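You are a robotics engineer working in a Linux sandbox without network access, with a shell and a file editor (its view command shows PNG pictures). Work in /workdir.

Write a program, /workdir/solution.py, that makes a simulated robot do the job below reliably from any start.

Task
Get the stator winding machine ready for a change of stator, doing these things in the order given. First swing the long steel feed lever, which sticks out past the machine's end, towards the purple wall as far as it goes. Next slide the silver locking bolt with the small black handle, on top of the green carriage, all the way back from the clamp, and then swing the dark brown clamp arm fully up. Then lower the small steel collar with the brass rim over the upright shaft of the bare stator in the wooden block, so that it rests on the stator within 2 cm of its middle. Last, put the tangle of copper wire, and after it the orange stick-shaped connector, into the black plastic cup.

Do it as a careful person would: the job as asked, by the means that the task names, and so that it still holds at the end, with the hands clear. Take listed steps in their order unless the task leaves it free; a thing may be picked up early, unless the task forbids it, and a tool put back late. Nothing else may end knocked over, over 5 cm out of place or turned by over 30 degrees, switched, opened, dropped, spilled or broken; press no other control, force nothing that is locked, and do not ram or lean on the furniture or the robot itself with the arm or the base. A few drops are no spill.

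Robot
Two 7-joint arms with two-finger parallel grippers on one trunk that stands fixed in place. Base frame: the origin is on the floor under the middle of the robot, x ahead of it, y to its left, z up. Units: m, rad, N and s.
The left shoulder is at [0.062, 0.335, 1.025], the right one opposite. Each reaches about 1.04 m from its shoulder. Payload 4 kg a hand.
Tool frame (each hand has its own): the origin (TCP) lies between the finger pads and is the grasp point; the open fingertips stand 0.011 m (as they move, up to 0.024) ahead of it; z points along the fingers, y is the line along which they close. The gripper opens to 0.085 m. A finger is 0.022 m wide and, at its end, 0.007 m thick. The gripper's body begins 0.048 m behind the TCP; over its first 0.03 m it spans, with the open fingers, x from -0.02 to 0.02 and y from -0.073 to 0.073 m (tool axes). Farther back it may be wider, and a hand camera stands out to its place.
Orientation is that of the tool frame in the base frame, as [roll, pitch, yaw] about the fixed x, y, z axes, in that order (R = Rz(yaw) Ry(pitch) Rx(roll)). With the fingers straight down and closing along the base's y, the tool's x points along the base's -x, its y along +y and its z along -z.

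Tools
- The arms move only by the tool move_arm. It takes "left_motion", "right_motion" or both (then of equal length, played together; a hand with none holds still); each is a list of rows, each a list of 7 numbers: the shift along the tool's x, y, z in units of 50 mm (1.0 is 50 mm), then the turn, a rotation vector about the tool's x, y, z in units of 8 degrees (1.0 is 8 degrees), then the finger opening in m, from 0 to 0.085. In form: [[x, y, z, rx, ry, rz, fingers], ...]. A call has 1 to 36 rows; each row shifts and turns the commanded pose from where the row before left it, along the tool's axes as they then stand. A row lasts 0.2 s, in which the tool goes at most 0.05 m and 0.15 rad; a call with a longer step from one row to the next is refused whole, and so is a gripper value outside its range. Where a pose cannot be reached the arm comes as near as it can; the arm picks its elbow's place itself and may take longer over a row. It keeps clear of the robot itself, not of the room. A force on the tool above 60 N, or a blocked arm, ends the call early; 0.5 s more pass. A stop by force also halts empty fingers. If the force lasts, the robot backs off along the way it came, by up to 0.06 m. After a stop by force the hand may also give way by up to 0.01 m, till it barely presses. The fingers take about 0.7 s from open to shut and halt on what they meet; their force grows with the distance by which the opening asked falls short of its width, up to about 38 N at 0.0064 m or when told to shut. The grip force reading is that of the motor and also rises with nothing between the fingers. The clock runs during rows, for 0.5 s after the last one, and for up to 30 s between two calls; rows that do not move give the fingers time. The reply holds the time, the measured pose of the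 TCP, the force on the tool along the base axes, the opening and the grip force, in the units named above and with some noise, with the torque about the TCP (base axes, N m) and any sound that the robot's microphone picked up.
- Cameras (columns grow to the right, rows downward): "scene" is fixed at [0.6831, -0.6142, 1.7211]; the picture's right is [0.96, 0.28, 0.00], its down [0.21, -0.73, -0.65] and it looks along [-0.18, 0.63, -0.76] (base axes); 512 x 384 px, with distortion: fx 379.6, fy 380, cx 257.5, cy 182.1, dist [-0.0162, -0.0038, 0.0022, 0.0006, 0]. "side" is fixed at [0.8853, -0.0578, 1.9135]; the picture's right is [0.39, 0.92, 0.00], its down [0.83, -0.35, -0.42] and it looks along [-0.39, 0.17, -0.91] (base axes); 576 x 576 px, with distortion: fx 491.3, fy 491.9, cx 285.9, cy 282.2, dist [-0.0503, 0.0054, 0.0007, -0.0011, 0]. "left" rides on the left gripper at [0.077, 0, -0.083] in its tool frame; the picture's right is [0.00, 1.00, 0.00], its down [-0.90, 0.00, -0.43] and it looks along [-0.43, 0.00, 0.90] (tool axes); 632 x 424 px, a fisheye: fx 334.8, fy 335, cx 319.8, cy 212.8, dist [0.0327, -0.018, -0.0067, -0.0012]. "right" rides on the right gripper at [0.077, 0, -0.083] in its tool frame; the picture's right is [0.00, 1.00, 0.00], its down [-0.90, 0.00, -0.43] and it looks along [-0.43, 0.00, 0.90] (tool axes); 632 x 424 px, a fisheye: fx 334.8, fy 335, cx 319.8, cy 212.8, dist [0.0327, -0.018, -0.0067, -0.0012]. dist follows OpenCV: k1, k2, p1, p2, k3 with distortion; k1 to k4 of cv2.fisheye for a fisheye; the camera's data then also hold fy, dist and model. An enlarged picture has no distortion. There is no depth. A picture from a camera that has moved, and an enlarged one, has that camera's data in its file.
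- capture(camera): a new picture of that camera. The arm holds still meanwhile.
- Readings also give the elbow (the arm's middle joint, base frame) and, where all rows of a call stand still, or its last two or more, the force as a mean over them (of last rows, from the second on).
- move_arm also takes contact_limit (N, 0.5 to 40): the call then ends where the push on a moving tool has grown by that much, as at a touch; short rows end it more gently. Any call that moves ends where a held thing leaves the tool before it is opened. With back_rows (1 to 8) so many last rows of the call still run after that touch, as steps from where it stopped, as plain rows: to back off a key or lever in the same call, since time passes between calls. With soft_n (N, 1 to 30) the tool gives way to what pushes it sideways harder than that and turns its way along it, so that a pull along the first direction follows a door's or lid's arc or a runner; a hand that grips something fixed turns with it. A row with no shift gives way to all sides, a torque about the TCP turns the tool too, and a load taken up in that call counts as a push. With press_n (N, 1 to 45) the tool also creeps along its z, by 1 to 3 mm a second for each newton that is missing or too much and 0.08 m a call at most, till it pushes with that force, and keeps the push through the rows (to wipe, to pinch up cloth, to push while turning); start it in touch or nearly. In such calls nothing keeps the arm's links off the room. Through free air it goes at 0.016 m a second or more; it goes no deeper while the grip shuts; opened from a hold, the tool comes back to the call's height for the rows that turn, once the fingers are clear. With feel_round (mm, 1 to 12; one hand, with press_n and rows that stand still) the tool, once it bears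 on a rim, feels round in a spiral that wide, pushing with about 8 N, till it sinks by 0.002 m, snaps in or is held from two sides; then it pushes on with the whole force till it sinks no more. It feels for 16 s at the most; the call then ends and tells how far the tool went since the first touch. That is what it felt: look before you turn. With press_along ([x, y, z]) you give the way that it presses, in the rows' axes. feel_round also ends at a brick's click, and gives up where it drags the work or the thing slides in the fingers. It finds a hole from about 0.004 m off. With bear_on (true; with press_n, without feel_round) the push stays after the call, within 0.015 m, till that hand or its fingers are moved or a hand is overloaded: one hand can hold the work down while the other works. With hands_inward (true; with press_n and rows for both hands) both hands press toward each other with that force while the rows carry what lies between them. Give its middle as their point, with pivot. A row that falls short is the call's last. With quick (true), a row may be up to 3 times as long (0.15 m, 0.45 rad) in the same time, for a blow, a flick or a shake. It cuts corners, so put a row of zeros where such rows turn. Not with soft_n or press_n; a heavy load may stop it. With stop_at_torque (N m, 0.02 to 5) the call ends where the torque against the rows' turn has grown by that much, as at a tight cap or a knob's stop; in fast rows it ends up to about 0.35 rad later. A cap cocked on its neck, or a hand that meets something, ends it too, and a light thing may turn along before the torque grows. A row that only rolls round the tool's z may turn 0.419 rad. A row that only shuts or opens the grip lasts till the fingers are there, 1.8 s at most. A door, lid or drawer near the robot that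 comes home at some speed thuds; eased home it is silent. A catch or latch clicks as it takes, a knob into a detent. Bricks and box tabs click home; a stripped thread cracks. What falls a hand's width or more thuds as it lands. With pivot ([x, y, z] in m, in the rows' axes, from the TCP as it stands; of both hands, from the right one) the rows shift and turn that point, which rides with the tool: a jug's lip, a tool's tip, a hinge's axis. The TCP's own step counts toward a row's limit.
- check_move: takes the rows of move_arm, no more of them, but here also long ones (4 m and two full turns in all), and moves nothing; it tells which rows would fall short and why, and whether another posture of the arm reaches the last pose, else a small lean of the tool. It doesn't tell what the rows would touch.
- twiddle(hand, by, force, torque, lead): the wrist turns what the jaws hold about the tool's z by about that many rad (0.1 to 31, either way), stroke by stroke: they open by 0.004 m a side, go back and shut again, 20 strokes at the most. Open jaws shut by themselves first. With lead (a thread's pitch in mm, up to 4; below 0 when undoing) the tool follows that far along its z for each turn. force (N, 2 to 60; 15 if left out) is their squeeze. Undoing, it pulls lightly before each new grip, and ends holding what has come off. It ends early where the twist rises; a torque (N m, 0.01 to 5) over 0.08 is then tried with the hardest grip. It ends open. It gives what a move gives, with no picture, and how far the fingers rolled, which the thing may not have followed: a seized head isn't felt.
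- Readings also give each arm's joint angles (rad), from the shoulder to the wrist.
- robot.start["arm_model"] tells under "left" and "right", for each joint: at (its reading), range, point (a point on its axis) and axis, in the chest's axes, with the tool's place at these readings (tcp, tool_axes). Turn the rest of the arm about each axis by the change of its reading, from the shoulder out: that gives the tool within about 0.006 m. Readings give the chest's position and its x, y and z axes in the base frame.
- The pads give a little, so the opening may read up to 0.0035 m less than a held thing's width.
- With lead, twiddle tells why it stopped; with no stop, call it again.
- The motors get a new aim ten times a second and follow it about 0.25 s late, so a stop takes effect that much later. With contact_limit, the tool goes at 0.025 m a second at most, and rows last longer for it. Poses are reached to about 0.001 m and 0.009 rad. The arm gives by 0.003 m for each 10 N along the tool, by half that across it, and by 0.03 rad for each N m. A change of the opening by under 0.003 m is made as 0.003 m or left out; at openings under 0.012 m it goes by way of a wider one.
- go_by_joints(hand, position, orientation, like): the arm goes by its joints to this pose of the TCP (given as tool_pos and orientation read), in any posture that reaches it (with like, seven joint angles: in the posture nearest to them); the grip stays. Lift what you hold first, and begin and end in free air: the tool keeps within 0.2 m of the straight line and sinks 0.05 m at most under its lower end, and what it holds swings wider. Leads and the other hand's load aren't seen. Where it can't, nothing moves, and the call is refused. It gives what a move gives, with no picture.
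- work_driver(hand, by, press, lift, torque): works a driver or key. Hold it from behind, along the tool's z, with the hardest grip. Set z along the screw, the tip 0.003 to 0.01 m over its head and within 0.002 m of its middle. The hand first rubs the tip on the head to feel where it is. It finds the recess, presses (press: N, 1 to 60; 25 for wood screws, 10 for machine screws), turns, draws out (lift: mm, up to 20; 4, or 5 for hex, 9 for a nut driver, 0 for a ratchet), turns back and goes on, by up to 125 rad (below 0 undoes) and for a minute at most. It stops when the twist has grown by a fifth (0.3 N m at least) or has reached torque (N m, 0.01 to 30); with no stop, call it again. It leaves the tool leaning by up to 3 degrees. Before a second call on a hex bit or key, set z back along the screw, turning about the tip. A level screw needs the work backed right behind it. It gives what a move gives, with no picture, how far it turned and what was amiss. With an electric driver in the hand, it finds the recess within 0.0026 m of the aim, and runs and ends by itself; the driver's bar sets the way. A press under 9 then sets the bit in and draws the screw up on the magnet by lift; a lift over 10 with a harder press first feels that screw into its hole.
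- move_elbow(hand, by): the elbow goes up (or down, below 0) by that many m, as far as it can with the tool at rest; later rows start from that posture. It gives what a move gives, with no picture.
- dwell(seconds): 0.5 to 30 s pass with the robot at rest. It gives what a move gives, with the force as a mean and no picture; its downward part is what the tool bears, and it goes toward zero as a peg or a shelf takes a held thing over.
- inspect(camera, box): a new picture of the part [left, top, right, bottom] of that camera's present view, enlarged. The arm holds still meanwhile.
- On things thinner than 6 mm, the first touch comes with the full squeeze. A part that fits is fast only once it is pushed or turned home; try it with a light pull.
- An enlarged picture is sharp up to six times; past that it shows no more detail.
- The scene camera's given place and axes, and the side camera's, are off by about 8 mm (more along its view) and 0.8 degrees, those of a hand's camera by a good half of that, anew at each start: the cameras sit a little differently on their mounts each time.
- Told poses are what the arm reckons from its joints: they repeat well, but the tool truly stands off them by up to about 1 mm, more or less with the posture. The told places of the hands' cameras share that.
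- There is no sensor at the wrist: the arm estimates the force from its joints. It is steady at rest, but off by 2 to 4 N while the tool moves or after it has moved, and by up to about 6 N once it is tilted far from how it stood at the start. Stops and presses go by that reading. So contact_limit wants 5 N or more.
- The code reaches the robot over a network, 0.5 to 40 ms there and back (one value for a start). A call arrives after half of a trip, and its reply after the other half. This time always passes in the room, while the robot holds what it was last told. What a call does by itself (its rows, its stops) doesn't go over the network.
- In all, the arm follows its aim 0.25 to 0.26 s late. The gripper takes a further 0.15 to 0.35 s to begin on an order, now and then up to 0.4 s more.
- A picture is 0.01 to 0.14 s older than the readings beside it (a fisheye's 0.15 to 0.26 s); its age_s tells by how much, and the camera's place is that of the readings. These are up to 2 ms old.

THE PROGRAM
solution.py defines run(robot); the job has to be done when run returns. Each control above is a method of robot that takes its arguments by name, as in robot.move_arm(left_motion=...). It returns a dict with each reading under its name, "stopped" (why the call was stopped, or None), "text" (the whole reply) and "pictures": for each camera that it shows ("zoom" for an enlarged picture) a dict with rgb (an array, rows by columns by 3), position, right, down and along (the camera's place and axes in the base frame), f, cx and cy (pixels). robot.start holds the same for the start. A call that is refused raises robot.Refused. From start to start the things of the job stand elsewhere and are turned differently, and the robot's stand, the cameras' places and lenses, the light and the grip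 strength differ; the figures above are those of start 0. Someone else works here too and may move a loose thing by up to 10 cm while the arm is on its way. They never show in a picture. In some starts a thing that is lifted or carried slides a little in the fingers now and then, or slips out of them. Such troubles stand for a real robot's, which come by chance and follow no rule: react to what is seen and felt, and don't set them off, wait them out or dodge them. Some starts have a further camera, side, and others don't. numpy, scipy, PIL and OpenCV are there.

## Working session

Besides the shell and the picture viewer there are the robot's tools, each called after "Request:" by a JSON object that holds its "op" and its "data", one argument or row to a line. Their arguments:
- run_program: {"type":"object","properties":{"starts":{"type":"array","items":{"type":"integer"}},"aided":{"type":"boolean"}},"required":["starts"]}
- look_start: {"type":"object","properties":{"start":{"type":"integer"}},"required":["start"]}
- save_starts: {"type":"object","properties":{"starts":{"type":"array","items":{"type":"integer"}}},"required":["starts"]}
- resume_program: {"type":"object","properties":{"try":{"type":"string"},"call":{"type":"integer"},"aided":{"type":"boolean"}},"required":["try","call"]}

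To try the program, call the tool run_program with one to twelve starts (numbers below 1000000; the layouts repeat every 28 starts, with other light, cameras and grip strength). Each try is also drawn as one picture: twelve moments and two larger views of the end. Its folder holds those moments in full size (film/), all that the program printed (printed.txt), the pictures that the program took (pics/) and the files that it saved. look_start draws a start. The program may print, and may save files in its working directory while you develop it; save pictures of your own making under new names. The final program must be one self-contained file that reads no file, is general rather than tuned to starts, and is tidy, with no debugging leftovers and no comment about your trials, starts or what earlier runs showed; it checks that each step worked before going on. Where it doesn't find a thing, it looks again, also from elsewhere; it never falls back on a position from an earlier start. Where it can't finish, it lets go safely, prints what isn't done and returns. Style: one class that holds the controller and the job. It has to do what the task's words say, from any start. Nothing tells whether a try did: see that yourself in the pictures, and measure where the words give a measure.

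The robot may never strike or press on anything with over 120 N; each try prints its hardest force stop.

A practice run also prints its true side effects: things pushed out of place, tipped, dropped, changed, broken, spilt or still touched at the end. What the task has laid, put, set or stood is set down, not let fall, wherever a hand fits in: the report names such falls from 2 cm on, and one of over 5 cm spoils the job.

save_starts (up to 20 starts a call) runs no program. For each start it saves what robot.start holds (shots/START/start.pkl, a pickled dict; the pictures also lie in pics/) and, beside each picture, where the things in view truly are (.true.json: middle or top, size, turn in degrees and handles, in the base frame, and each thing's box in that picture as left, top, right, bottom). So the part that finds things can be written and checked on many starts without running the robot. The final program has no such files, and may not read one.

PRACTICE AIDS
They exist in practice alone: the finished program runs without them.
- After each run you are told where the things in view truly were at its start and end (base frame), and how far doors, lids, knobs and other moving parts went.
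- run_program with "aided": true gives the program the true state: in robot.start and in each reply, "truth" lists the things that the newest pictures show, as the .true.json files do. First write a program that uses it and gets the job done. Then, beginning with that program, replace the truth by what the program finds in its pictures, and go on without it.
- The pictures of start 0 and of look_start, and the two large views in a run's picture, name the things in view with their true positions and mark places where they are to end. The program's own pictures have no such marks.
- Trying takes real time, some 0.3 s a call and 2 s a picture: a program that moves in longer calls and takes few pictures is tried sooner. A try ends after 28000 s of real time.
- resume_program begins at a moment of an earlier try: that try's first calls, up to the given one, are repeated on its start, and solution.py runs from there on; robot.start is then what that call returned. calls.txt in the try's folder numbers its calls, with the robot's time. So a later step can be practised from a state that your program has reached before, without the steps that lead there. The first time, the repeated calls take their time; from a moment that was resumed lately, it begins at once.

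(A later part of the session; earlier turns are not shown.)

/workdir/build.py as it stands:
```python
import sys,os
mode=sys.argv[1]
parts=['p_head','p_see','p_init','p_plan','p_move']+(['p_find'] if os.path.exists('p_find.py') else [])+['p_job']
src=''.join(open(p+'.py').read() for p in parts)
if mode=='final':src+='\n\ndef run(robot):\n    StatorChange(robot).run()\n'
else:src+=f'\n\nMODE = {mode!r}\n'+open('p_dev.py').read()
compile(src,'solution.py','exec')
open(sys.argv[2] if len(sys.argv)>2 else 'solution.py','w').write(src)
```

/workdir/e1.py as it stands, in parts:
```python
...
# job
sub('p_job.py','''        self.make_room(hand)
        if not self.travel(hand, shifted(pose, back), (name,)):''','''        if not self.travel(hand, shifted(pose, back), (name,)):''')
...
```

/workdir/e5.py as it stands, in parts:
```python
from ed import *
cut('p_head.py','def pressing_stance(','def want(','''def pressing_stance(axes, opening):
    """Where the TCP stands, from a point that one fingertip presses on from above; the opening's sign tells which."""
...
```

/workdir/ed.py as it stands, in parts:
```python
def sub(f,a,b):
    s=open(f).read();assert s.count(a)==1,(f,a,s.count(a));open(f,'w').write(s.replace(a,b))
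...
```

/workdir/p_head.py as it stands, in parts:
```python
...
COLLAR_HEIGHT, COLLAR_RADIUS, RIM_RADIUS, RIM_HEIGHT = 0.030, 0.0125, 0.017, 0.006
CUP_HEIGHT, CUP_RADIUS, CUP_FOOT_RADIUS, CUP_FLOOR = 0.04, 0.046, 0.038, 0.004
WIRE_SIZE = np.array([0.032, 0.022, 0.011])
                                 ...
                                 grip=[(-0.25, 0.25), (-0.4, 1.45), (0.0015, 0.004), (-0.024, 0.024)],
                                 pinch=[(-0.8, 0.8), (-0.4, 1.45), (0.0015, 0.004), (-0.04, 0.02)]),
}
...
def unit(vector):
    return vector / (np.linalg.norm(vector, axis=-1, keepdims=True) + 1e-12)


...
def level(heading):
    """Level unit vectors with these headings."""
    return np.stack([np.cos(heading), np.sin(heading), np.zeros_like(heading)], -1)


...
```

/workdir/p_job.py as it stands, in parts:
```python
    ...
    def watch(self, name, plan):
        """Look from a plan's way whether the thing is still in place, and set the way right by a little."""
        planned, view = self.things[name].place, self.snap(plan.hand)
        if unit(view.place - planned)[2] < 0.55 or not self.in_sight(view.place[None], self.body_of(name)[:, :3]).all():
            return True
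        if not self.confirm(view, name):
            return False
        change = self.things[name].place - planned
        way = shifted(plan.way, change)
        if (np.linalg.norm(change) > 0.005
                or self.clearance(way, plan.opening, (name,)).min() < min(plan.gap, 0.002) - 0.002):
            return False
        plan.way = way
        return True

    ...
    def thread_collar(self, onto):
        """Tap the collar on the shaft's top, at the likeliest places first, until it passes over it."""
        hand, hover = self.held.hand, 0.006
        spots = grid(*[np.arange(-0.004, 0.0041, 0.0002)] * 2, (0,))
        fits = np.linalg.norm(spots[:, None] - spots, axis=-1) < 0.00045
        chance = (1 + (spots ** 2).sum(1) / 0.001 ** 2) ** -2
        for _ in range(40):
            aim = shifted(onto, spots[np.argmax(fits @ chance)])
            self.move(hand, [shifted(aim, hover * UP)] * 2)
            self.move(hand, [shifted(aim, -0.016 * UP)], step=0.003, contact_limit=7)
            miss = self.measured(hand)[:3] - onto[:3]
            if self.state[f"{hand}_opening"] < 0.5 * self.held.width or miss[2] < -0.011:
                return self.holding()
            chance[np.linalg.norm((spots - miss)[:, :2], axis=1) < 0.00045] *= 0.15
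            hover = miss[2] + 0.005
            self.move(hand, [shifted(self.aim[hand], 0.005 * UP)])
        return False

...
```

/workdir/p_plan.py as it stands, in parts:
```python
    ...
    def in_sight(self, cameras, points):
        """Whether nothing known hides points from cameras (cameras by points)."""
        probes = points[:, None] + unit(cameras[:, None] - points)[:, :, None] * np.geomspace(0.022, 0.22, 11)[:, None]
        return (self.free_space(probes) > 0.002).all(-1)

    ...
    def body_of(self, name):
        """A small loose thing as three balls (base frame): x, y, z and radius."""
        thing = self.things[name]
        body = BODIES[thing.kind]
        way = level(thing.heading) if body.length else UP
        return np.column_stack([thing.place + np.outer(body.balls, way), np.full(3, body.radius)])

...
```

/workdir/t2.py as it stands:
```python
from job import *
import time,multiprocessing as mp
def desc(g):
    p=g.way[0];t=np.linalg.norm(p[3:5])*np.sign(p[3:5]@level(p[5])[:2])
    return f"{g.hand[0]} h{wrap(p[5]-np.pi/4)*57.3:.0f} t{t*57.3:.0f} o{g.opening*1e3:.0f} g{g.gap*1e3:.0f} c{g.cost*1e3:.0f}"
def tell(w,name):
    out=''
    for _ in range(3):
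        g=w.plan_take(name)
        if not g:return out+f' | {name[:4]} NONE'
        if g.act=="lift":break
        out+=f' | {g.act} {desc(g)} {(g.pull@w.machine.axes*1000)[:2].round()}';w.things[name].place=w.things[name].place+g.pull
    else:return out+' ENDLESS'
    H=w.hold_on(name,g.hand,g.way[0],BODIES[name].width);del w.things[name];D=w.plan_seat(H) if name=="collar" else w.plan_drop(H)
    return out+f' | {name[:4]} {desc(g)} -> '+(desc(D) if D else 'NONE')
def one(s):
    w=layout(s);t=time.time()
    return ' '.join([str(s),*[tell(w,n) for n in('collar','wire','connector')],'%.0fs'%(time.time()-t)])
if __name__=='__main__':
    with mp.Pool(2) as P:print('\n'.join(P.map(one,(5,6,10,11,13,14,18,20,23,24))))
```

```bash
cd /workdir && python3 summ.py 026 027 028 029 | cut -c1-420; python3 t29.py 026 2>&1 | cut -c1-150
```

```text
026_start5 M.50 L.63 sta0.4 cup0.6 col0.6 con0.9 wir0.7 L.57 B.54 M.41 B.43 C.41 ![95]blocked C.42 C.37 C.37 |coll ~0.7 ~0.6 ok r.63 r.23 r.19 taps22 r.26 |wirl ~0.6 no |wirl ~0.6 DRAG no |wirl ~0.6 DRAG no |wirl ~0.5 ~0.5 ok ~0.6 wir-NO wir0.5 |conr ~0.7 ~0.6 ok ~0.6 con0.7
026_start6 M.45 L.61 sta0.4 cup0.5 col0.6 con0.8 wir0.6 L.49 B.43 M.30 B.48 C.25 C.28 |coll ~0.6 ~0.6 ok r.60 r.25 r.22 taps3 r.27 |wirr ~0.5 no |wirr ~0.5 DRAG no |wirl ~0.5 DRAG no |wirl ~0.1 GONE no REACH[173] wir0.6 |wirl ~0.6 ~0.4 ok ~0.6 wir0.5 |conr ~0.7 ~0.7 ok ~0.5 ~0.4 ~0.4 ~0.1 ~0.0 ~0.0 ~0.0 ~0.0 ~0.0 ~0.3 ~0.3 ~0.0 ~0.0 ~0.0 ~0.0 ~0.0 ~0.0 ~0.3 ~0.3 ~0.1 ~0.0 ~0.0 ~0.0 ~0.0 ~0.0 ~0.2 ~0.3 ~0.1 ~0.0 ~0.0 
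026_start10 M.42 L.54 sta0.4 cup0.6 col0.7 con0.8 wir0.7 L.59 B.48 M.29 B.51 C.41 ![95]blocked C.39 C.39 C.37 |coll ~0.7 ~0.6 ok r.56 r.23 r.25 taps2 r.29 |wirl ~0.6 DRAG no |wirl ~0.5 ~0.5 no |wirl ~0.5 DRAG no |wirl ~0.5 ~0.5 ok ~0.6 wir0.4 |conr ~0.7 ~0.6 ok ~0.7 con0.7
026_start11 M.40 L.57 sta0.4 cup0.5 col0.6 con0.8 wir0.6 L.65 B.47 M.24 B.60 C.28 |coll ~0.6 ~0.6 ![97]left LOST no col0.7 |coll ~0.6 ~0.6 ok r.63 r.21 r.22 taps2 r.32 |wirl ~0.5 DRAG no |wirl ~0.5 no |wirl ~0.6 no |wirl ~0.5 DRAG no |wirl ~0.5 no |wirl ~0.5 ~0.5 ok ~0.5 wir0.5 |conr ~0.7 ~0.7 ok ~0.5 ~0.5 con0.4
026_start13 M.45 L.64 sta0.5 cup0.6 col0.7 con0.8 wir0.6 L.60 B.49 M.40 B.53 C.30 |coll ~0.7 ~0.6 ![97]left LOST no col0.7 |coll ~0.7 ~0.5 ok r.57 r.23 r.17 taps2 r.44 |wirl ~0.5 DRAG no |wirl ~0.5 no |wirl ~0.5 ~0.5 ok ~0.6 wir0.5 |conl ~0.8 ~0.7 ok ~0.5 con0.5
026_start14 M.48 L.66 sta0.4 cup0.6 col0.6 con0.8 wir0.6 L.68 B.54 M.37 B.47 C.28 |coll ~0.6 ~0.0 GONE no col0.6 |coll ~0.7 ~0.6 ![119]left LOST no col0.7 |coll ~0.7 ~0.6 ok r.62 r.28 r.23 taps6 r.40 NOTcollar_is_on col-NO col-NO col-NO col-NO col-NO col-NO REACH[226] col-NO col-NO col-NO col-NO REACH[249] col-NO col-NO col-NO col-NO col-NO col-NO <<Stopped: the collar can't be found. Not done: lower the collar onto 
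026_start15 M.45 L.60 sta0.4 cup0.4 col0.6 con0.8 wir0.6 L.67 B.51 M.37 B.53 C.33 |coll ~0.6 ~0.5 ok r.65 r.22 r.22 taps2 r.30 |wirl ~0.5 ~0.4 ok ~0.4 wir0.4 |conl ~0.7 ~0.7 ok ~0.5 con0.5
026_start16 M.32 M.03 M.37 L.45 sta0.4 cup0.3 col0.4 con0.8 wir0.6 L.51 B.39 M.24 B.41 C.26 C.27 |coll ~0.3 ~0.2 GONE no col-NO col-NO col0.5 |coll ~0.2 ~0.1 GONE no col0.3 |coll ~0.2 ~0.1 GONE no col0.3 |coll ~0.2 ~0.1 GONE no col0.3 |coll ~0.3 ~0.2 GONE no col-NO col0.3 |coll ~0.3 ~0.2 ok r.65 r.11 r.14 taps4 r.22 |wirl ~0.5 ~0.4 ok ~0.2 wir-NO REACH[335] wir-NO wir-NO wir0.6 |conl ~0.5 ~0.3 ok ~0.1 GONE REACH[381]
027_start12 M.44 L.59 sta0.4 cup0.6 col0.6 con0.7 wir0.6 L.58 B.48 M.38 B.63 C.32 |coll ~0.4 ~0.4 ok r.64 r.12 r.13 taps3 r.27 |wirl ~0.4 ~0.4 ok ~0.6 wir-NO REACH[157] wir-NO wir-NO REACH[168] REACH[169] wir-NO wir-NO REACH[170] REACH[180] wir0.4 |conl REACH[181] REACH[183] no |conl REACH[184] REACH[186] no |conl REACH[187] ~0.6 no |conl REACH[193] ~0.7 ~0.6 ok ~0.5 REACH[214] REACH[215] ~0.4 ~0.0 ~0.0 ~0.0 ~0.0 ~0.
027_start17 M.48 L.59 sta0.4 cup0.6 col0.6 con0.8 wir0.7 L.45 B.46 M.35 B.56 C.27 |coll ~0.7 ~0.6 ok r.62 r.23 r.20 taps4 r.32 |wirl ~0.5 ~0.5 ok ~0.7 wir0.5 |conr ~0.4 ~0.0 GONE no REACH[174] con-NO con-NO REACH[184] con0.4 |cono <<Stopped: no hand can get at the connector. Not done: put the connector in the cup.>>
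027_start18 M.33 M.47 L.62 sta0.4 cup0.5 col0.5 con0.8 wir0.7 L.55 B.49 M.31 B.55 C.24 C.26 C.24 |coll ~0.6 ~0.5 ok r.59 r.26 r.24 taps0 r.28 |wirl ~0.5 DRAG no |wirl ~0.5 ~0.5 ok ~0.6 wir-NO REACH[199] wir0.5 |conr ~0.7 ~0.6 ok ~0.6 con0.5
027_start19 M.44 L.59 sta0.4 cup0.6 col0.7 con0.7 wir0.7 L.55 B.53 M.34 B.59 C.29 |coll ~0.5 ~0.4 ok r.44 r.09 r.10 taps9 r.33 |wirl ~0.5 ~0.4 ok ~0.4 wir0.5 |conl ~0.6 ~0.6 ok ~0.4 con0.6
027_start20 M.41 L.53 sta0.4 cup0.4 col0.7 con0.7 wir0.7 L.55 B.46 M.30 B.46 C.31 |coll ~0.6 ~0.4 ok r.44 r.26 r.36 taps60FAIL NOTseat_collar BACK col0.6 |coll ~0.6 ~0.4 ok r.48 r.10 r.13 taps60FAIL NOTseat_collar BACK col0.6 |coll ~0.5 ~0.5 ok r.48 r.16 r.25 taps51 r.27 |wirl ~0.4 ~0.4 ok ~0.4 wir0.5 |conl ~0.7 ~0.6 ok ~0.5 con0.5
027_start21 M.51 L.64 sta0.4 cup0.6 col0.6 con0.8 wir0.7 L.56 B.49 M.37 B.61 C.27 |coll ~0.6 ~0.5 ok r.62 r.22 r.21 taps2 r.29 |wirl ~0.5 ~0.4 ok ~0.6 wir0.4 |conr ~0.7 ~0.6 ok ~0.5 con0.5
027_start22 M.50 L.67 sta0.4 cup0.6 col0.6 con0.9 wir0.7 L.50 B.47 M.37 B.60 C.28 |coll ~0.6 ~0.0 GONE no col0.7 |coll ~0.7 no |coll ~0.7 ~0.7 no |coll ~0.7 ~0.7 no |coll ~0.7 ~0.7 no |coll ~0.7 ~0.7 no |coll ~0.7 ~0.7 no |coll ~0.7 ~0.7 no |coll ~0.7 ~0.6 no |coll ~0.7 ~0.7 no |coll ~0.7 ~0.7 no |coll ~0.7 ~0.7 no |coll ~0.7 ~0.7 no |coll ~0.7 ~0.7 no <<Stopped: the collar doesn't go onto the shaft. Not done: lower 
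027_start23 M.49 L.65 sta0.4 cup0.5 col0.6 con0.8 wir0.6 L.52 B.48 M.35 B.57 C.38 |coll ~0.5 ~0.5 ok r.63 r.22 r.17 taps4 r.28 |wirl ~0.5 DRAG no |wirl ~0.5 ~0.5 ok ~0.6 wir-NO wir0.5 |conr ~0.8 ~0.7 ok ~0.8 con0.7
027_start24 M.40 L.60 sta0.4 cup0.4 col0.7 con0.8 wir0.6 L.60 B.48 M.27 B.53 C.41 |coll ~0.6 ~0.5 ok r.46 r.10 r.08 taps60FAIL NOTseat_collar BACK col0.7 |coll REACH[305] no |coll REACH[307] no |coll ~0.7 ~0.6 ok r.43 r.25 r.31 taps60FAIL NOTseat_collar BACK REACH[513] REACH[517] col0.7 |coll ~0.7 ~0.6 ok r.45 r.21 r.32 taps60FAIL NOTseat_collar BACK REACH[735] col0.7 |coll ~0.7 ~0.6 ok r.44 r.24 r.31 taps60FAIL NOTs
027_start25 M.34 M.02
027_start26 M.42 L.60 sta0.4 cup0.6 col0.7 con0.8 wir0.6 L.56 B.43 M.34 B.43 C.30 |coll ~0.7 ~0.7 ok r.63 r.32 r.30 taps2 r.44 |wirl ~0.4 ~0.4 ok ~0.6 wir0.5 |conr ~0.8 ~0.8 ok ~0.6 con0.6
027_start27 M.48 L.61 sta0.4 cup0.5 col0.6 con0.9 wir0.6 L.62 B.46 M.35 B.57 C.34 |coll ~0.7 ~0.6 ok r.63 r.25 r.23 taps2 r.37 |wirl ~0.5 ~0.4 ok ~0.6 wir0.5 |conl ~0.8 ~0.8 ok ~0.7 con0.6
028_start17 M.50 L.68 sta1.6 cup2.1 col1.6 con1.8 wir1.6 L.50 B.47 M.35 B.50 C.27 |coll ~2.2 ~2.1 ok r.67 r.45 r.45 taps0 r.29 |wirl ~1.2 ~1.1 ok ~2.0 wir1.1 |conr ~1.6 ~1.5 ok ~1.9 con1.3
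028_start20 M.45 L.55 sta1.5 cup1.5 col1.7 con1.4 wir1.5 L.52 B.44 M.28 B.53 C.32 |coll ~2.1 ~1.7 ok r.65 r.50 r.52 taps0 r.36 |wirl ~1.2 ~1.0 ok ~1.7 wir1.1 |conl ~1.7 ~1.7 ok ~1.8 con1.1
028_start22 M.49 L.67 sta1.5 cup2.0 col1.6 con1.8 wir1.6 L.51 B.47 M.37 B.59 C.30 |coll ~2.3 ~2.1 ok r.67 r.47 r.42 taps2 r.25 |wirl ~1.3 DRAG no |wirl ~1.2 ~1.1 ok ~1.8 wir1.2 |conr ~1.7 ~1.5 ok ~1.9 ~1.2 ~0.2 ~0.1 ~0.1 ~0.0 ~0.3 ~0.1 ~0.0 ~1.1 ~0.2 ~0.1 ~0.2 ~0.0 ~0.2 ~0.3 ~0.1 ~1.1 ~0.2 ~0.1 ~0.3 ~0.0 ~0.3 ~0.1 ~0.1 ~1.1 ~0.2 ~0.1 ~0.0 ~0.3 ~0.1 ~0.0 ~0.1 con1.2
028_start24 M.44 L.66 sta1.5 cup1.7 col1.9 con1.8 wir1.6 L.60 B.49 M.28 B.56 C.34 |coll ~2.2 ~2.0 ok r.65 r.45 r.46 taps3 r.41 |wirl ~1.4 ~1.2 ok ~1.6 wir1.2 |conl ~1.8 ~1.7 ok ~2.1 con1.2
029_start40 M.47 L.59 sta1.5 cup2.0 col1.5 con1.6 wir1.5 L.63 B.42 M.34 B.46 C.30 |coll ~2.2 ~2.0 ok r.65 r.43 r.40 taps1 r.33 |wirl ~1.2 ~1.1 ok ~1.8 wir0.9 |conl ~1.7 ~1.5 ok ~2.1 con1.0
029_start41 M.46 L.61 sta1.5 cup1.8 col1.7 con1.8 wir1.6 L.59 B.47 M.34 B.56 C.28 |coll ~2.2 ~2.1 ok r.65 r.47 r.48 taps2 r.41 |wirl ~1.2 DRAG no |wirl ~1.2 ~1.1 ok ~1.7 wir1.2 |conr ~1.7 ~1.4 ok ~1.8 ~1.1 ~0.2 ~0.3 ~0.2 ~0.2 ~0.0 ~0.1 ~0.3 ~1.0 ~0.1 ~0.2 ~0.3 ~0.2 ~0.0 ~0.2 ~0.1 ~1.0 ~0.3 ~0.1 ~0.1 ~0.0 ~0.2 ~0.3 ~0.1 ~1.1 ~0.3 ~0.3 ~0.1 ~0.2 ~0.4 ~0.1 ~0.0 con1.1
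029_start42 M.44 L.61 sta1.5 cup1.9 col1.8 con1.9 wir1.4 L.58 B.43 M.36 B.57 C.33 |coll ~2.3 ~2.0 ok r.67 r.38 r.39 taps1 r.26 |wirl ~1.3 DRAG no |wirl ~1.2 ~1.0 ok ~1.9 wir1.2 |conr ~1.6 ~1.5 ok ~1.6 con1.2
029_start43 M.47 L.62 sta1.5 cup1.8 col1.6 con1.8 wir1.4 L.64 B.44 M.35 B.53 C.31 |coll ~2.1 ~2.0 ![97]left LOST no col1.7 |coll ~2.1 ~2.0 ok r.65 r.43 r.41 taps4 r.31 |wirl ~1.2 ~1.2 ok ~1.9 wir1.2 |conl ~1.7 ~1.7 ok ~2.0 con1.1
029_start44 M.45 L.63 sta1.6 cup2.1 col1.9 con1.9 wir1.5 L.55 B.46 M.37 B.57 C.32 |coll ~2.1 ~0.0 GONE no col2.1 |coll ~2.1 ~2.0 ok r.70 r.44 r.48 taps40FAIL NOTseat_collar BACK col2.0 |coll ~2.1 ~2.0 ok r.69 r.44 r.46 taps3 r.30 |wirl ~1.3 ~1.2 ok ~1.8 wir1.1 |conl ~1.8 ~1.8 ![342]left THUD[343] LOST no con-NO con-NO con-NO con-NO con-NO con-NO con-NO con-NO con-NO con-NO con-NO con-NO con-NO con-NO con-NO con-NO <<
029_start45 M.33 L.49 sta1.3 cup1.4 col1.5 con1.4 wir1.5 L.43 B.51 M.28 B.57 C.29 |coll ~2.2 ~1.9 ok r.64 r.43 r.46 taps0 r.27 |wirl ~1.2 ~1.1 ok ~1.4 wir1.1 |conr ~1.8 ~1.8 ok ~1.5 con1.1
029_start46 M.46 L.66 sta1.6 cup1.8 col1.5 con1.8 wir1.4 L.59 B.48 M.40 B.49 C.26 |colr ~2.1 ~0.0 GONE no col1.9 |coll ~2.1 ~2.1 ok r.66 r.43 r.41 taps4 r.32 |wirl ~1.3 ~1.1 ok ~2.1 wir1.3 |conr ~1.8 ~1.8 ok ~1.5 con1.2
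029_start47 M.37 L.53 sta1.5 cup1.8 col1.6 con1.5 wir1.7 L.56 B.42 M.34 B.52 C.29 |coll ~2.1 ~1.9 ok r.63 r.38 r.43 taps0 r.21 |wirl ~1.3 ~1.0 ok ~1.8 wir1.1 |conl ~1.6 ~0.0 GONE no con-NO con-NO con-NO con-NO con-NO con-NO con-NO con-NO con1.2 |cono no con-NO con-NO con1.0 |cono no con1.2 |cono no con1.2 |cono no con1.1 |cono no con1.1 |cono no con1.1 |cono no con-NO con-NO con1.3 |cono no con1.2 |cono no con1.1 |co
029_start48 M.46 L.65 sta1.5 cup2.0 col1.9 con1.7 wir1.7 L.51 B.47 M.36 B.52 C.28 |coll ~2.2 ~2.0 ok r.68 r.48 r.52 taps17 r.29 |wirl ~1.2 ~1.0 ok ~2.1 wir1.1 |conr ~1.6 ~0.0 GONE no con1.1 |cono no con1.5 |cono no con1.5 |cono no con1.5 |cono no con1.2 |cono no con1.4 |cono no con1.4 |cono no con1.5 |cono no con1.2 |cono no con1.4 |cono no con1.6 |cono no con1.4 |cono no con1.6 |cono no <<Stopped: the connector does
029_start49 M.43 L.55 sta1.5 cup1.5 col1.8 con1.6 wir1.7 L.58 B.47 M.25 B.54 C.28 |colr ~2.2 ~2.1 ok r.67 r.45 r.36 taps9 r.34 |wirl ~1.3 ~1.2 ok ~1.2 ~1.3 wir1.2 |conr ~1.8 ~1.7 ok ~2.1 con1.3
029_start50 M.46 L.62 sta1.5 cup2.0 col1.8 con1.6 wir1.5 L.50 B.42 M.32 B.50 C.28 |coll ~2.3 ~2.1 ok r.66 r.39 r.43 taps4 r.40 |wirl ~1.2 DRAG no |wirl ~1.3 DRAG no |wirl ~1.2 ~1.2 ok ~2.0 wir1.1 |conl ~1.8 ~1.6 ok ~2.1 con1.0
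029_start51 M.47 L.68 sta1.6 cup2.2 col1.8 con1.8 wir1.5 L.54 B.46 M.34 B.57 C.27 |coll ~2.4 ~2.2 ok r.68 r.47 r.48 taps8 r.27 |wirl ~1.2 ~1.0 ok ~2.0 wir1.2 |conr ~1.7 ~1.7 ok ~2.0 con1.0
026 10 l tilt30 ctilt 0 o24.8 top [ 1.6 -0.4 -2.9] c [ 1.3  0.2 -2.7] [ 0.7  0.2 -2.7] hit [0.3 0.3] z-0.2 2
026 11 l tilt30 ctilt 1 o23.2 top [ 2.5 -2.5 -5.4] c [ 2.7 -1.4 -5.1] [ 2.8 -2.9 -5.5] hit [0.1 0.6] z0.2 2
026 13 l tilt25 ctilt 0 o23.1 top [-3.   1.4  3. ] c [-2.6  2.2  2.5] [-2.2  2.9  2.7] hit [0.2 0.2] z0.0 2
026 14 l tilt35 ctilt 0 o23.1 top [-1.2 -0.   5. ] c [-1.  -0.7  4.7] [-1.7 -0.9  4.7] hit [-1.  -0.8] z-0.8 6
026 15 l tilt30 ctilt 2 o23.2 top [ 2.  -0.  -4.6] c [ 2.1 -0.1 -2.9] [2.4 0.2 0.2] hit [0.1 0.2] z5.2 2
026 16 l tilt30 ctilt 0 o24.5 top [-0.2  0.7  1.4] c [ 0.9 -0.4  6.3] [ 0.6 -0.5  6. ] hit [ 0.7 -0.6] z4.6 4
026 5 l tilt30 ctilt 0 o23.1 top [ 1.1  1.4 -1.6] c [ 1.   1.4 -1.2] [ 1.6  1.9 -1.3] hit [-0.7  0.9] z0.3 22
026 6 l tilt30 ctilt 0 o23.0 top [-0.2 -1.   3.9] c [-0.7 -0.8  3.9] [-0.3 -1.   4.5] hit [0.2 0.6] z-0.6 3
027 12 l tilt30 ctilt 1 o23.1 top [-1.1 -1.8  1.9] c [-1.6 -2.3  2.2] [-1.8 -1.6  1.6] hit [-0.3 -0.6] z0.3 3
027 17 l tilt30 ctilt 0 o23.1 top [-0.8 -0.3  0.1] c [-0.5  0.4  0.2] [-0.9  1.1  0.2] hit [0.4 0.7] z-0.1 4
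027 18 l tilt30 ctilt 1 o23.2 top [-0.3 -1.5  2.9] c [-0.1 -1.4  3.1] [-0.5 -1.3  3.2] hit [ 0.1 -0.1] z0.0 0
027 19 l tilt10 ctilt 0 o23.2 top [-1.3  0.3 -3.2] c [-1.2  0.5 -3.2] [-0.6  0.9 -3.2] hit [-0.2 -0.1] z-0.9 9
027 20 l tilt10 ctilt 0 o24.4 top [0.4 0.  3.9] c [ 3.5 -0.2  3.9] [4.2 0.5 4.5] hit None z0.0 60
027 20 l tilt20 ctilt 0 o24.8 top [ 0.8 -0.6  6. ] c [6.1 2.3 6.5] [2.5 1.  6.2] hit None z0.1 60
027 20 l tilt19 ctilt 0 o24.8 top [-0.9  0.4  1.3] c [1.8 0.8 0.9] [2.  1.3 1.5] hit [1.8 0.6] z-0.1 51
027 21 l tilt30 ctilt 0 o23.2 top [ 0.3 -0.6 -2.2] c [-0.3 -0.9 -2.5] [ 0.5  0.2 -2. ] hit [-0.4 -0.3] z0.0 2
027 23 l tilt30 ctilt 0 o23.1 top [ 1.   0.5 -1.4] c [-0.1  1.2 -1.9] [ 0.6  0.7 -1.6] hit [-0.4  0.5] z-0.1 4
027 24 l tilt20 ctilt 0 o24.9 top [ 1.  -0.8  5. ] c [ 4.4 -0.6  4.9] [3.9 3.9 4.7] hit None z-0.4 60
027 24 l tilt10 ctilt 0 o23.1 top [ 1.  -0.5  3.2] c [ 5.  -0.4  3.1] [ 3.8 -0.4  3. ] hit None z0.3 60
027 24 l tilt10 ctilt 0 o23.1 top [ 0.9 -0.3  3.6] c [ 4.1 -1.3  4.1] [ 4.7 -0.8  4. ] hit None z0.1 60
027 24 l tilt10 ctilt 0 o23.1 top [ 0.6 -0.7  3.7] c [ 5.  -0.5  3.8] [ 4.5 -1.1  4.5] hit None z0.2 60
027 24 l tilt15 ctilt 0 o24.9 top [ 0.  -1.  -2.9] c [ 1.2 -1.3 -2.9] [ 0.7 -0.3 -3.1] hit [1.5 0.3] z0.2 16
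027 26 l tilt35 ctilt 0 o25.0 top [ 0.5  0.3 -0.7] c [ 0.7  1.1 -0.3] [-0.2 -1.1 -0.4] hit [ 0.7 -0.2] z0.1 2
027 27 l tilt30 ctilt 0 o23.1 top [-0.2 -0.7 -2.5] c [-0.4  0.7 -2.1] [-0.6  0.2 -2.4] hit [0.2 0.3] z-0.1 2
028 17 l tilt26 ctilt 0 o23.1 top [-0.9 -0.3  0.3] c [ 0.1 -0.1  0.6] [-0.3 -0.3 -0.1] hit [0.4 0. ] z0.0 0
028 20 l tilt16 ctilt 0 o24.8 top [-1.  -0.6 -4.5] c [-0.2  0.7 -4.2] [-0.7 -0.1 -4.7] hit [ 0.3 -0.4] z0.0 0
028 22 l tilt28 ctilt 0 o23.1 top [ 0.9 -0.1 -1.5] c [ 0.9 -0.1 -1.1] [ 1.4  0.5 -1.6] hit [ 0.3 -0.1] z-0.1 2
028 24 l tilt25 ctilt 0 o24.9 top [ 0.8 -2.  -4.4] c [ 0.9 -2.3 -3.8] [ 1.1 -1.8 -3.8] hit [ 0.5 -0.2] z0.1 3
029 40 l tilt28 ctilt 0 o23.0 top [ 0.3 -0.9  2.4] c [ 1.6 -1.3  2.1] [ 1.5 -1.6  2.7] hit [ 0.6 -0.5] z0.0 1
029 41 l tilt29 ctilt 0 o24.4 top [-0.6  0.3 -2. ] c [ 0.3  0.9 -1.3] [-0.5  0.8 -1.2] hit [ 0.1 -0.4] z0.4 2
029 42 l tilt27 ctilt 0 o23.2 top [ 1.3  1.6 -1. ] c [ 1.8  2.2 -0.7] [ 1.5  1.2 -0.6] hit [0.3 0.5] z0.1 1
029 43 l tilt27 ctilt 2 o23.2 top [ 0.3  0.2 -0.7] c [1.1 0.4 1.4] [1.1 0.1 1. ] hit [0.1 0.3] z2.2 4
029 44 l tilt50 ctilt 0 o24.8 top [ 2.9 -0.4 -1.5] c [ 2.2 -0.4 -0.8] [ 2.2 -0.8 -1. ] hit None z0.1 40
029 44 l tilt50 ctilt 0 o23.1 top [ 2.8 -0.3 -1.2] c [ 2.6 -0.9 -1.5] [ 3.2 -0.7 -1.3] hit [-0.2 -0.6] z0.1 3
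029 45 l tilt27 ctilt 0 o23.2 top [ 0.6 -1.4 -5.5] c [ 0.6 -0.4 -5.4] [ 1.1 -0.8 -4.7] hit [ 0.3 -0.1] z0.0 0
029 46 l tilt47 ctilt 1 o24.0 top [ 1.3 -0.4 -2. ] c [ 1.5 -0.8 -2.2] [ 1.5  0.  -2.3] hit [ 0.2 -0.4] z0.0 4
029 47 l tilt15 ctilt 0 o23.0 top [1.6 0.4 1.8] c [2.9 1.1 1.8] [2.9 1.2 1.4] hit [0.7 0.2] z0.0 0
029 48 l tilt15 ctilt 0 o24.4 top [-0.6 -2.5 -0.9] c [-0.4 -2.2 -1.1] [ 0.  -1.7 -0.8] hit [ 0.5 -0.3] z-0.1 17
029 49 r tilt28 ctilt 2 o23.1 top [ 0.3 -1.8  0.9] c [ 0.8 -1.3  1.8] [ 0.9 -1.9  2.2] hit [ 0.8 -0. ] z1.1 9
029 50 l tilt28 ctilt 0 o23.0 top [1.7 0.7 1. ] c [3.1 1.1 1.4] [2.8 0.9 1. ] hit [0.6 0.3] z-0.2 4
029 51 l tilt29 ctilt 0 o23.2 top [0.6 0.4 2.2] c [-0.4  0.8  2.6] [0.7 0.8 2.1] hit [0.5 0.1] z-0.7 8
```

```bash
cd /workdir && cat ed.py && python3 - <<'E'
from ed import *
sub('p_head.py',"pinch=[(-0.8, 0.8), (-0.4, 1.45), (0.0015, 0.004), (-0.04, 0.02)]),","pinch=[(-0.8, 0.8), (-0.4, 1.45), (0.0015, 0.004), (-0.03, 0.02)]),")
sub('p_job.py',"""        fits = np.linalg.norm(spots[:, None] - spots, axis=-1) < 0.00045
        chance = (1 + (spots ** 2).sum(1) / 0.001 ** 2) ** -2
""","""        fits = np.linalg.norm(spots[:, None] - spots, axis=-1) < COLLAR_PLAY
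        chance = (1 + ((spots - 0.0004 * level(onto[5])) ** 2).sum(1) / 0.0008 ** 2) ** -2
""")
sub('p_job.py',"axis=1) < 0.00045] *= 0.15","axis=1) < COLLAR_PLAY] *= 0.25")
sub('p_head.py',"CUP_HEIGHT, CUP_RADIUS,","COLLAR_PLAY = 0.00035\nCUP_HEIGHT, CUP_RADIUS,")
sub('p_job.py',"""        if unit(view.place - planned)[2] < 0.55 or not self.in_sight(view.place[None], self.body_of(name)[:, :3]).all():
            return True""","""        if (plan.act == "push" or unit(view.place - planned)[2] < 0.55
                or not self.in_sight(view.place[None], self.body_of(name)[:, :3]).all()):
            return True""")
E
python3 build.py dev && time python3 t2.py
```

```text
def sub(f,a,b):
    s=open(f).read();assert s.count(a)==1,(f,a,s.count(a));open(f,'w').write(s.replace(a,b))
def cut(f,a,z,b):
    """replace from a up to (not including) z"""
    s=open(f).read();assert s.count(a)==1,(f,a,s.count(a));i=s.index(a);j=s.index(z,i+1) if z else len(s);open(f,'w').write(s[:i]+b+s[j:])
5  | coll l h-68 t29 o36 g7 c4 -> l h-74 t29 o40 g7 c0  | slide l h-60 t23 o46 g7 c10 [-11.  -1.] | wire l h-90 t8 o33 g7 c1 -> l h-60 t9 o32 g7 c0  | conn r h-0 t19 o24 g7 c6 -> r h-6 t26 o23 g7 c4 57s
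6  | coll l h-68 t27 o36 g7 c4 -> l h-77 t27 o40 g7 c0  | slide l h-27 t1 o47 g6 c13 [ -2. -22.] | wire l h0 t17 o36 g7 c4 -> l h-62 t15 o32 g7 c1  | conn r h-1 t12 o24 g7 c5 -> r h-19 t13 o23 g7 c2 72s
10  | coll l h-115 t33 o36 g7 c1 -> l h-74 t33 o40 g7 c0  | slide l h-58 t21 o47 g7 c12 [-11.  -5.] | wire l h-90 t8 o32 g6 c3 -> l h-60 t9 o32 g7 c0  | conn r h-0 t12 o24 g7 c7 -> r h-2 t29 o23 g7 c5 55s
11  | coll r h-68 t27 o36 g7 c4 -> r h-8 t27 o40 g7 c0  | slide l h-65 t21 o45 g7 c12 [-18.   1.] | wire l h-90 t9 o30 g6 c3 -> l h-66 t9 o32 g7 c0  | conn r h-3 t12 o25 g7 c5 -> r h-15 t12 o23 g7 c1 72s
13  | coll l h-121 t35 o36 g7 c2 -> l h-107 t35 o40 g7 c0  | slide l h-60 t21 o46 g7 c11 [-15.  -0.] | wire l h-90 t9 o33 g7 c1 -> l h-62 t9 o32 g7 c0  | conn r h-1 t12 o24 g7 c5 -> r h17 t18 o23 g7 c2 66s
14  | coll l h-71 t28 o36 g7 c5 -> l h-31 t28 o40 g7 c0  | wire l h-90 t9 o32 g2 c6 -> l h-59 t9 o32 g7 c0  | conn r h-0 t14 o24 g7 c4 -> r h-17 t13 o23 g7 c1 32s
18  | coll r h-68 t28 o36 g7 c4 -> r h40 t28 o40 g7 c0  | wire l h-90 t9 o31 g2 c7 -> l h-73 t10 o32 g7 c0  | conn r h0 t19 o24 g7 c6 -> r h-18 t20 o23 g7 c1 34s
20  | coll l h-129 t18 o36 g7 c2 -> l h-77 t18 o40 g7 c0  | wire l h-54 t20 o37 g7 c3 -> l h-96 t20 o32 g7 c1  | conn r h-0 t13 o24 g7 c4 -> r h-13 t17 o23 g7 c1 30s
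23  | coll l h-69 t28 o36 g7 c4 -> l h-79 t28 o40 g7 c0  | wire l h-90 t9 o29 g2 c9 -> l h-65 t9 o32 g7 c0  | conn r h-3 t18 o25 g7 c4 -> r h-12 t20 o23 g7 c1 29s
24  | coll l h-99 t31 o36 g7 c1 -> l h-101 t31 o40 g7 c0  | wire l h2 t9 o33 g7 c1 -> l h-63 t9 o32 g7 c0  | conn r h-0 t21 o24 g7 c4 -> r h-7 t23 o23 g7 c1 22s
real	4m5.765s
user	7m28.404s
sys	0m18.542s
```

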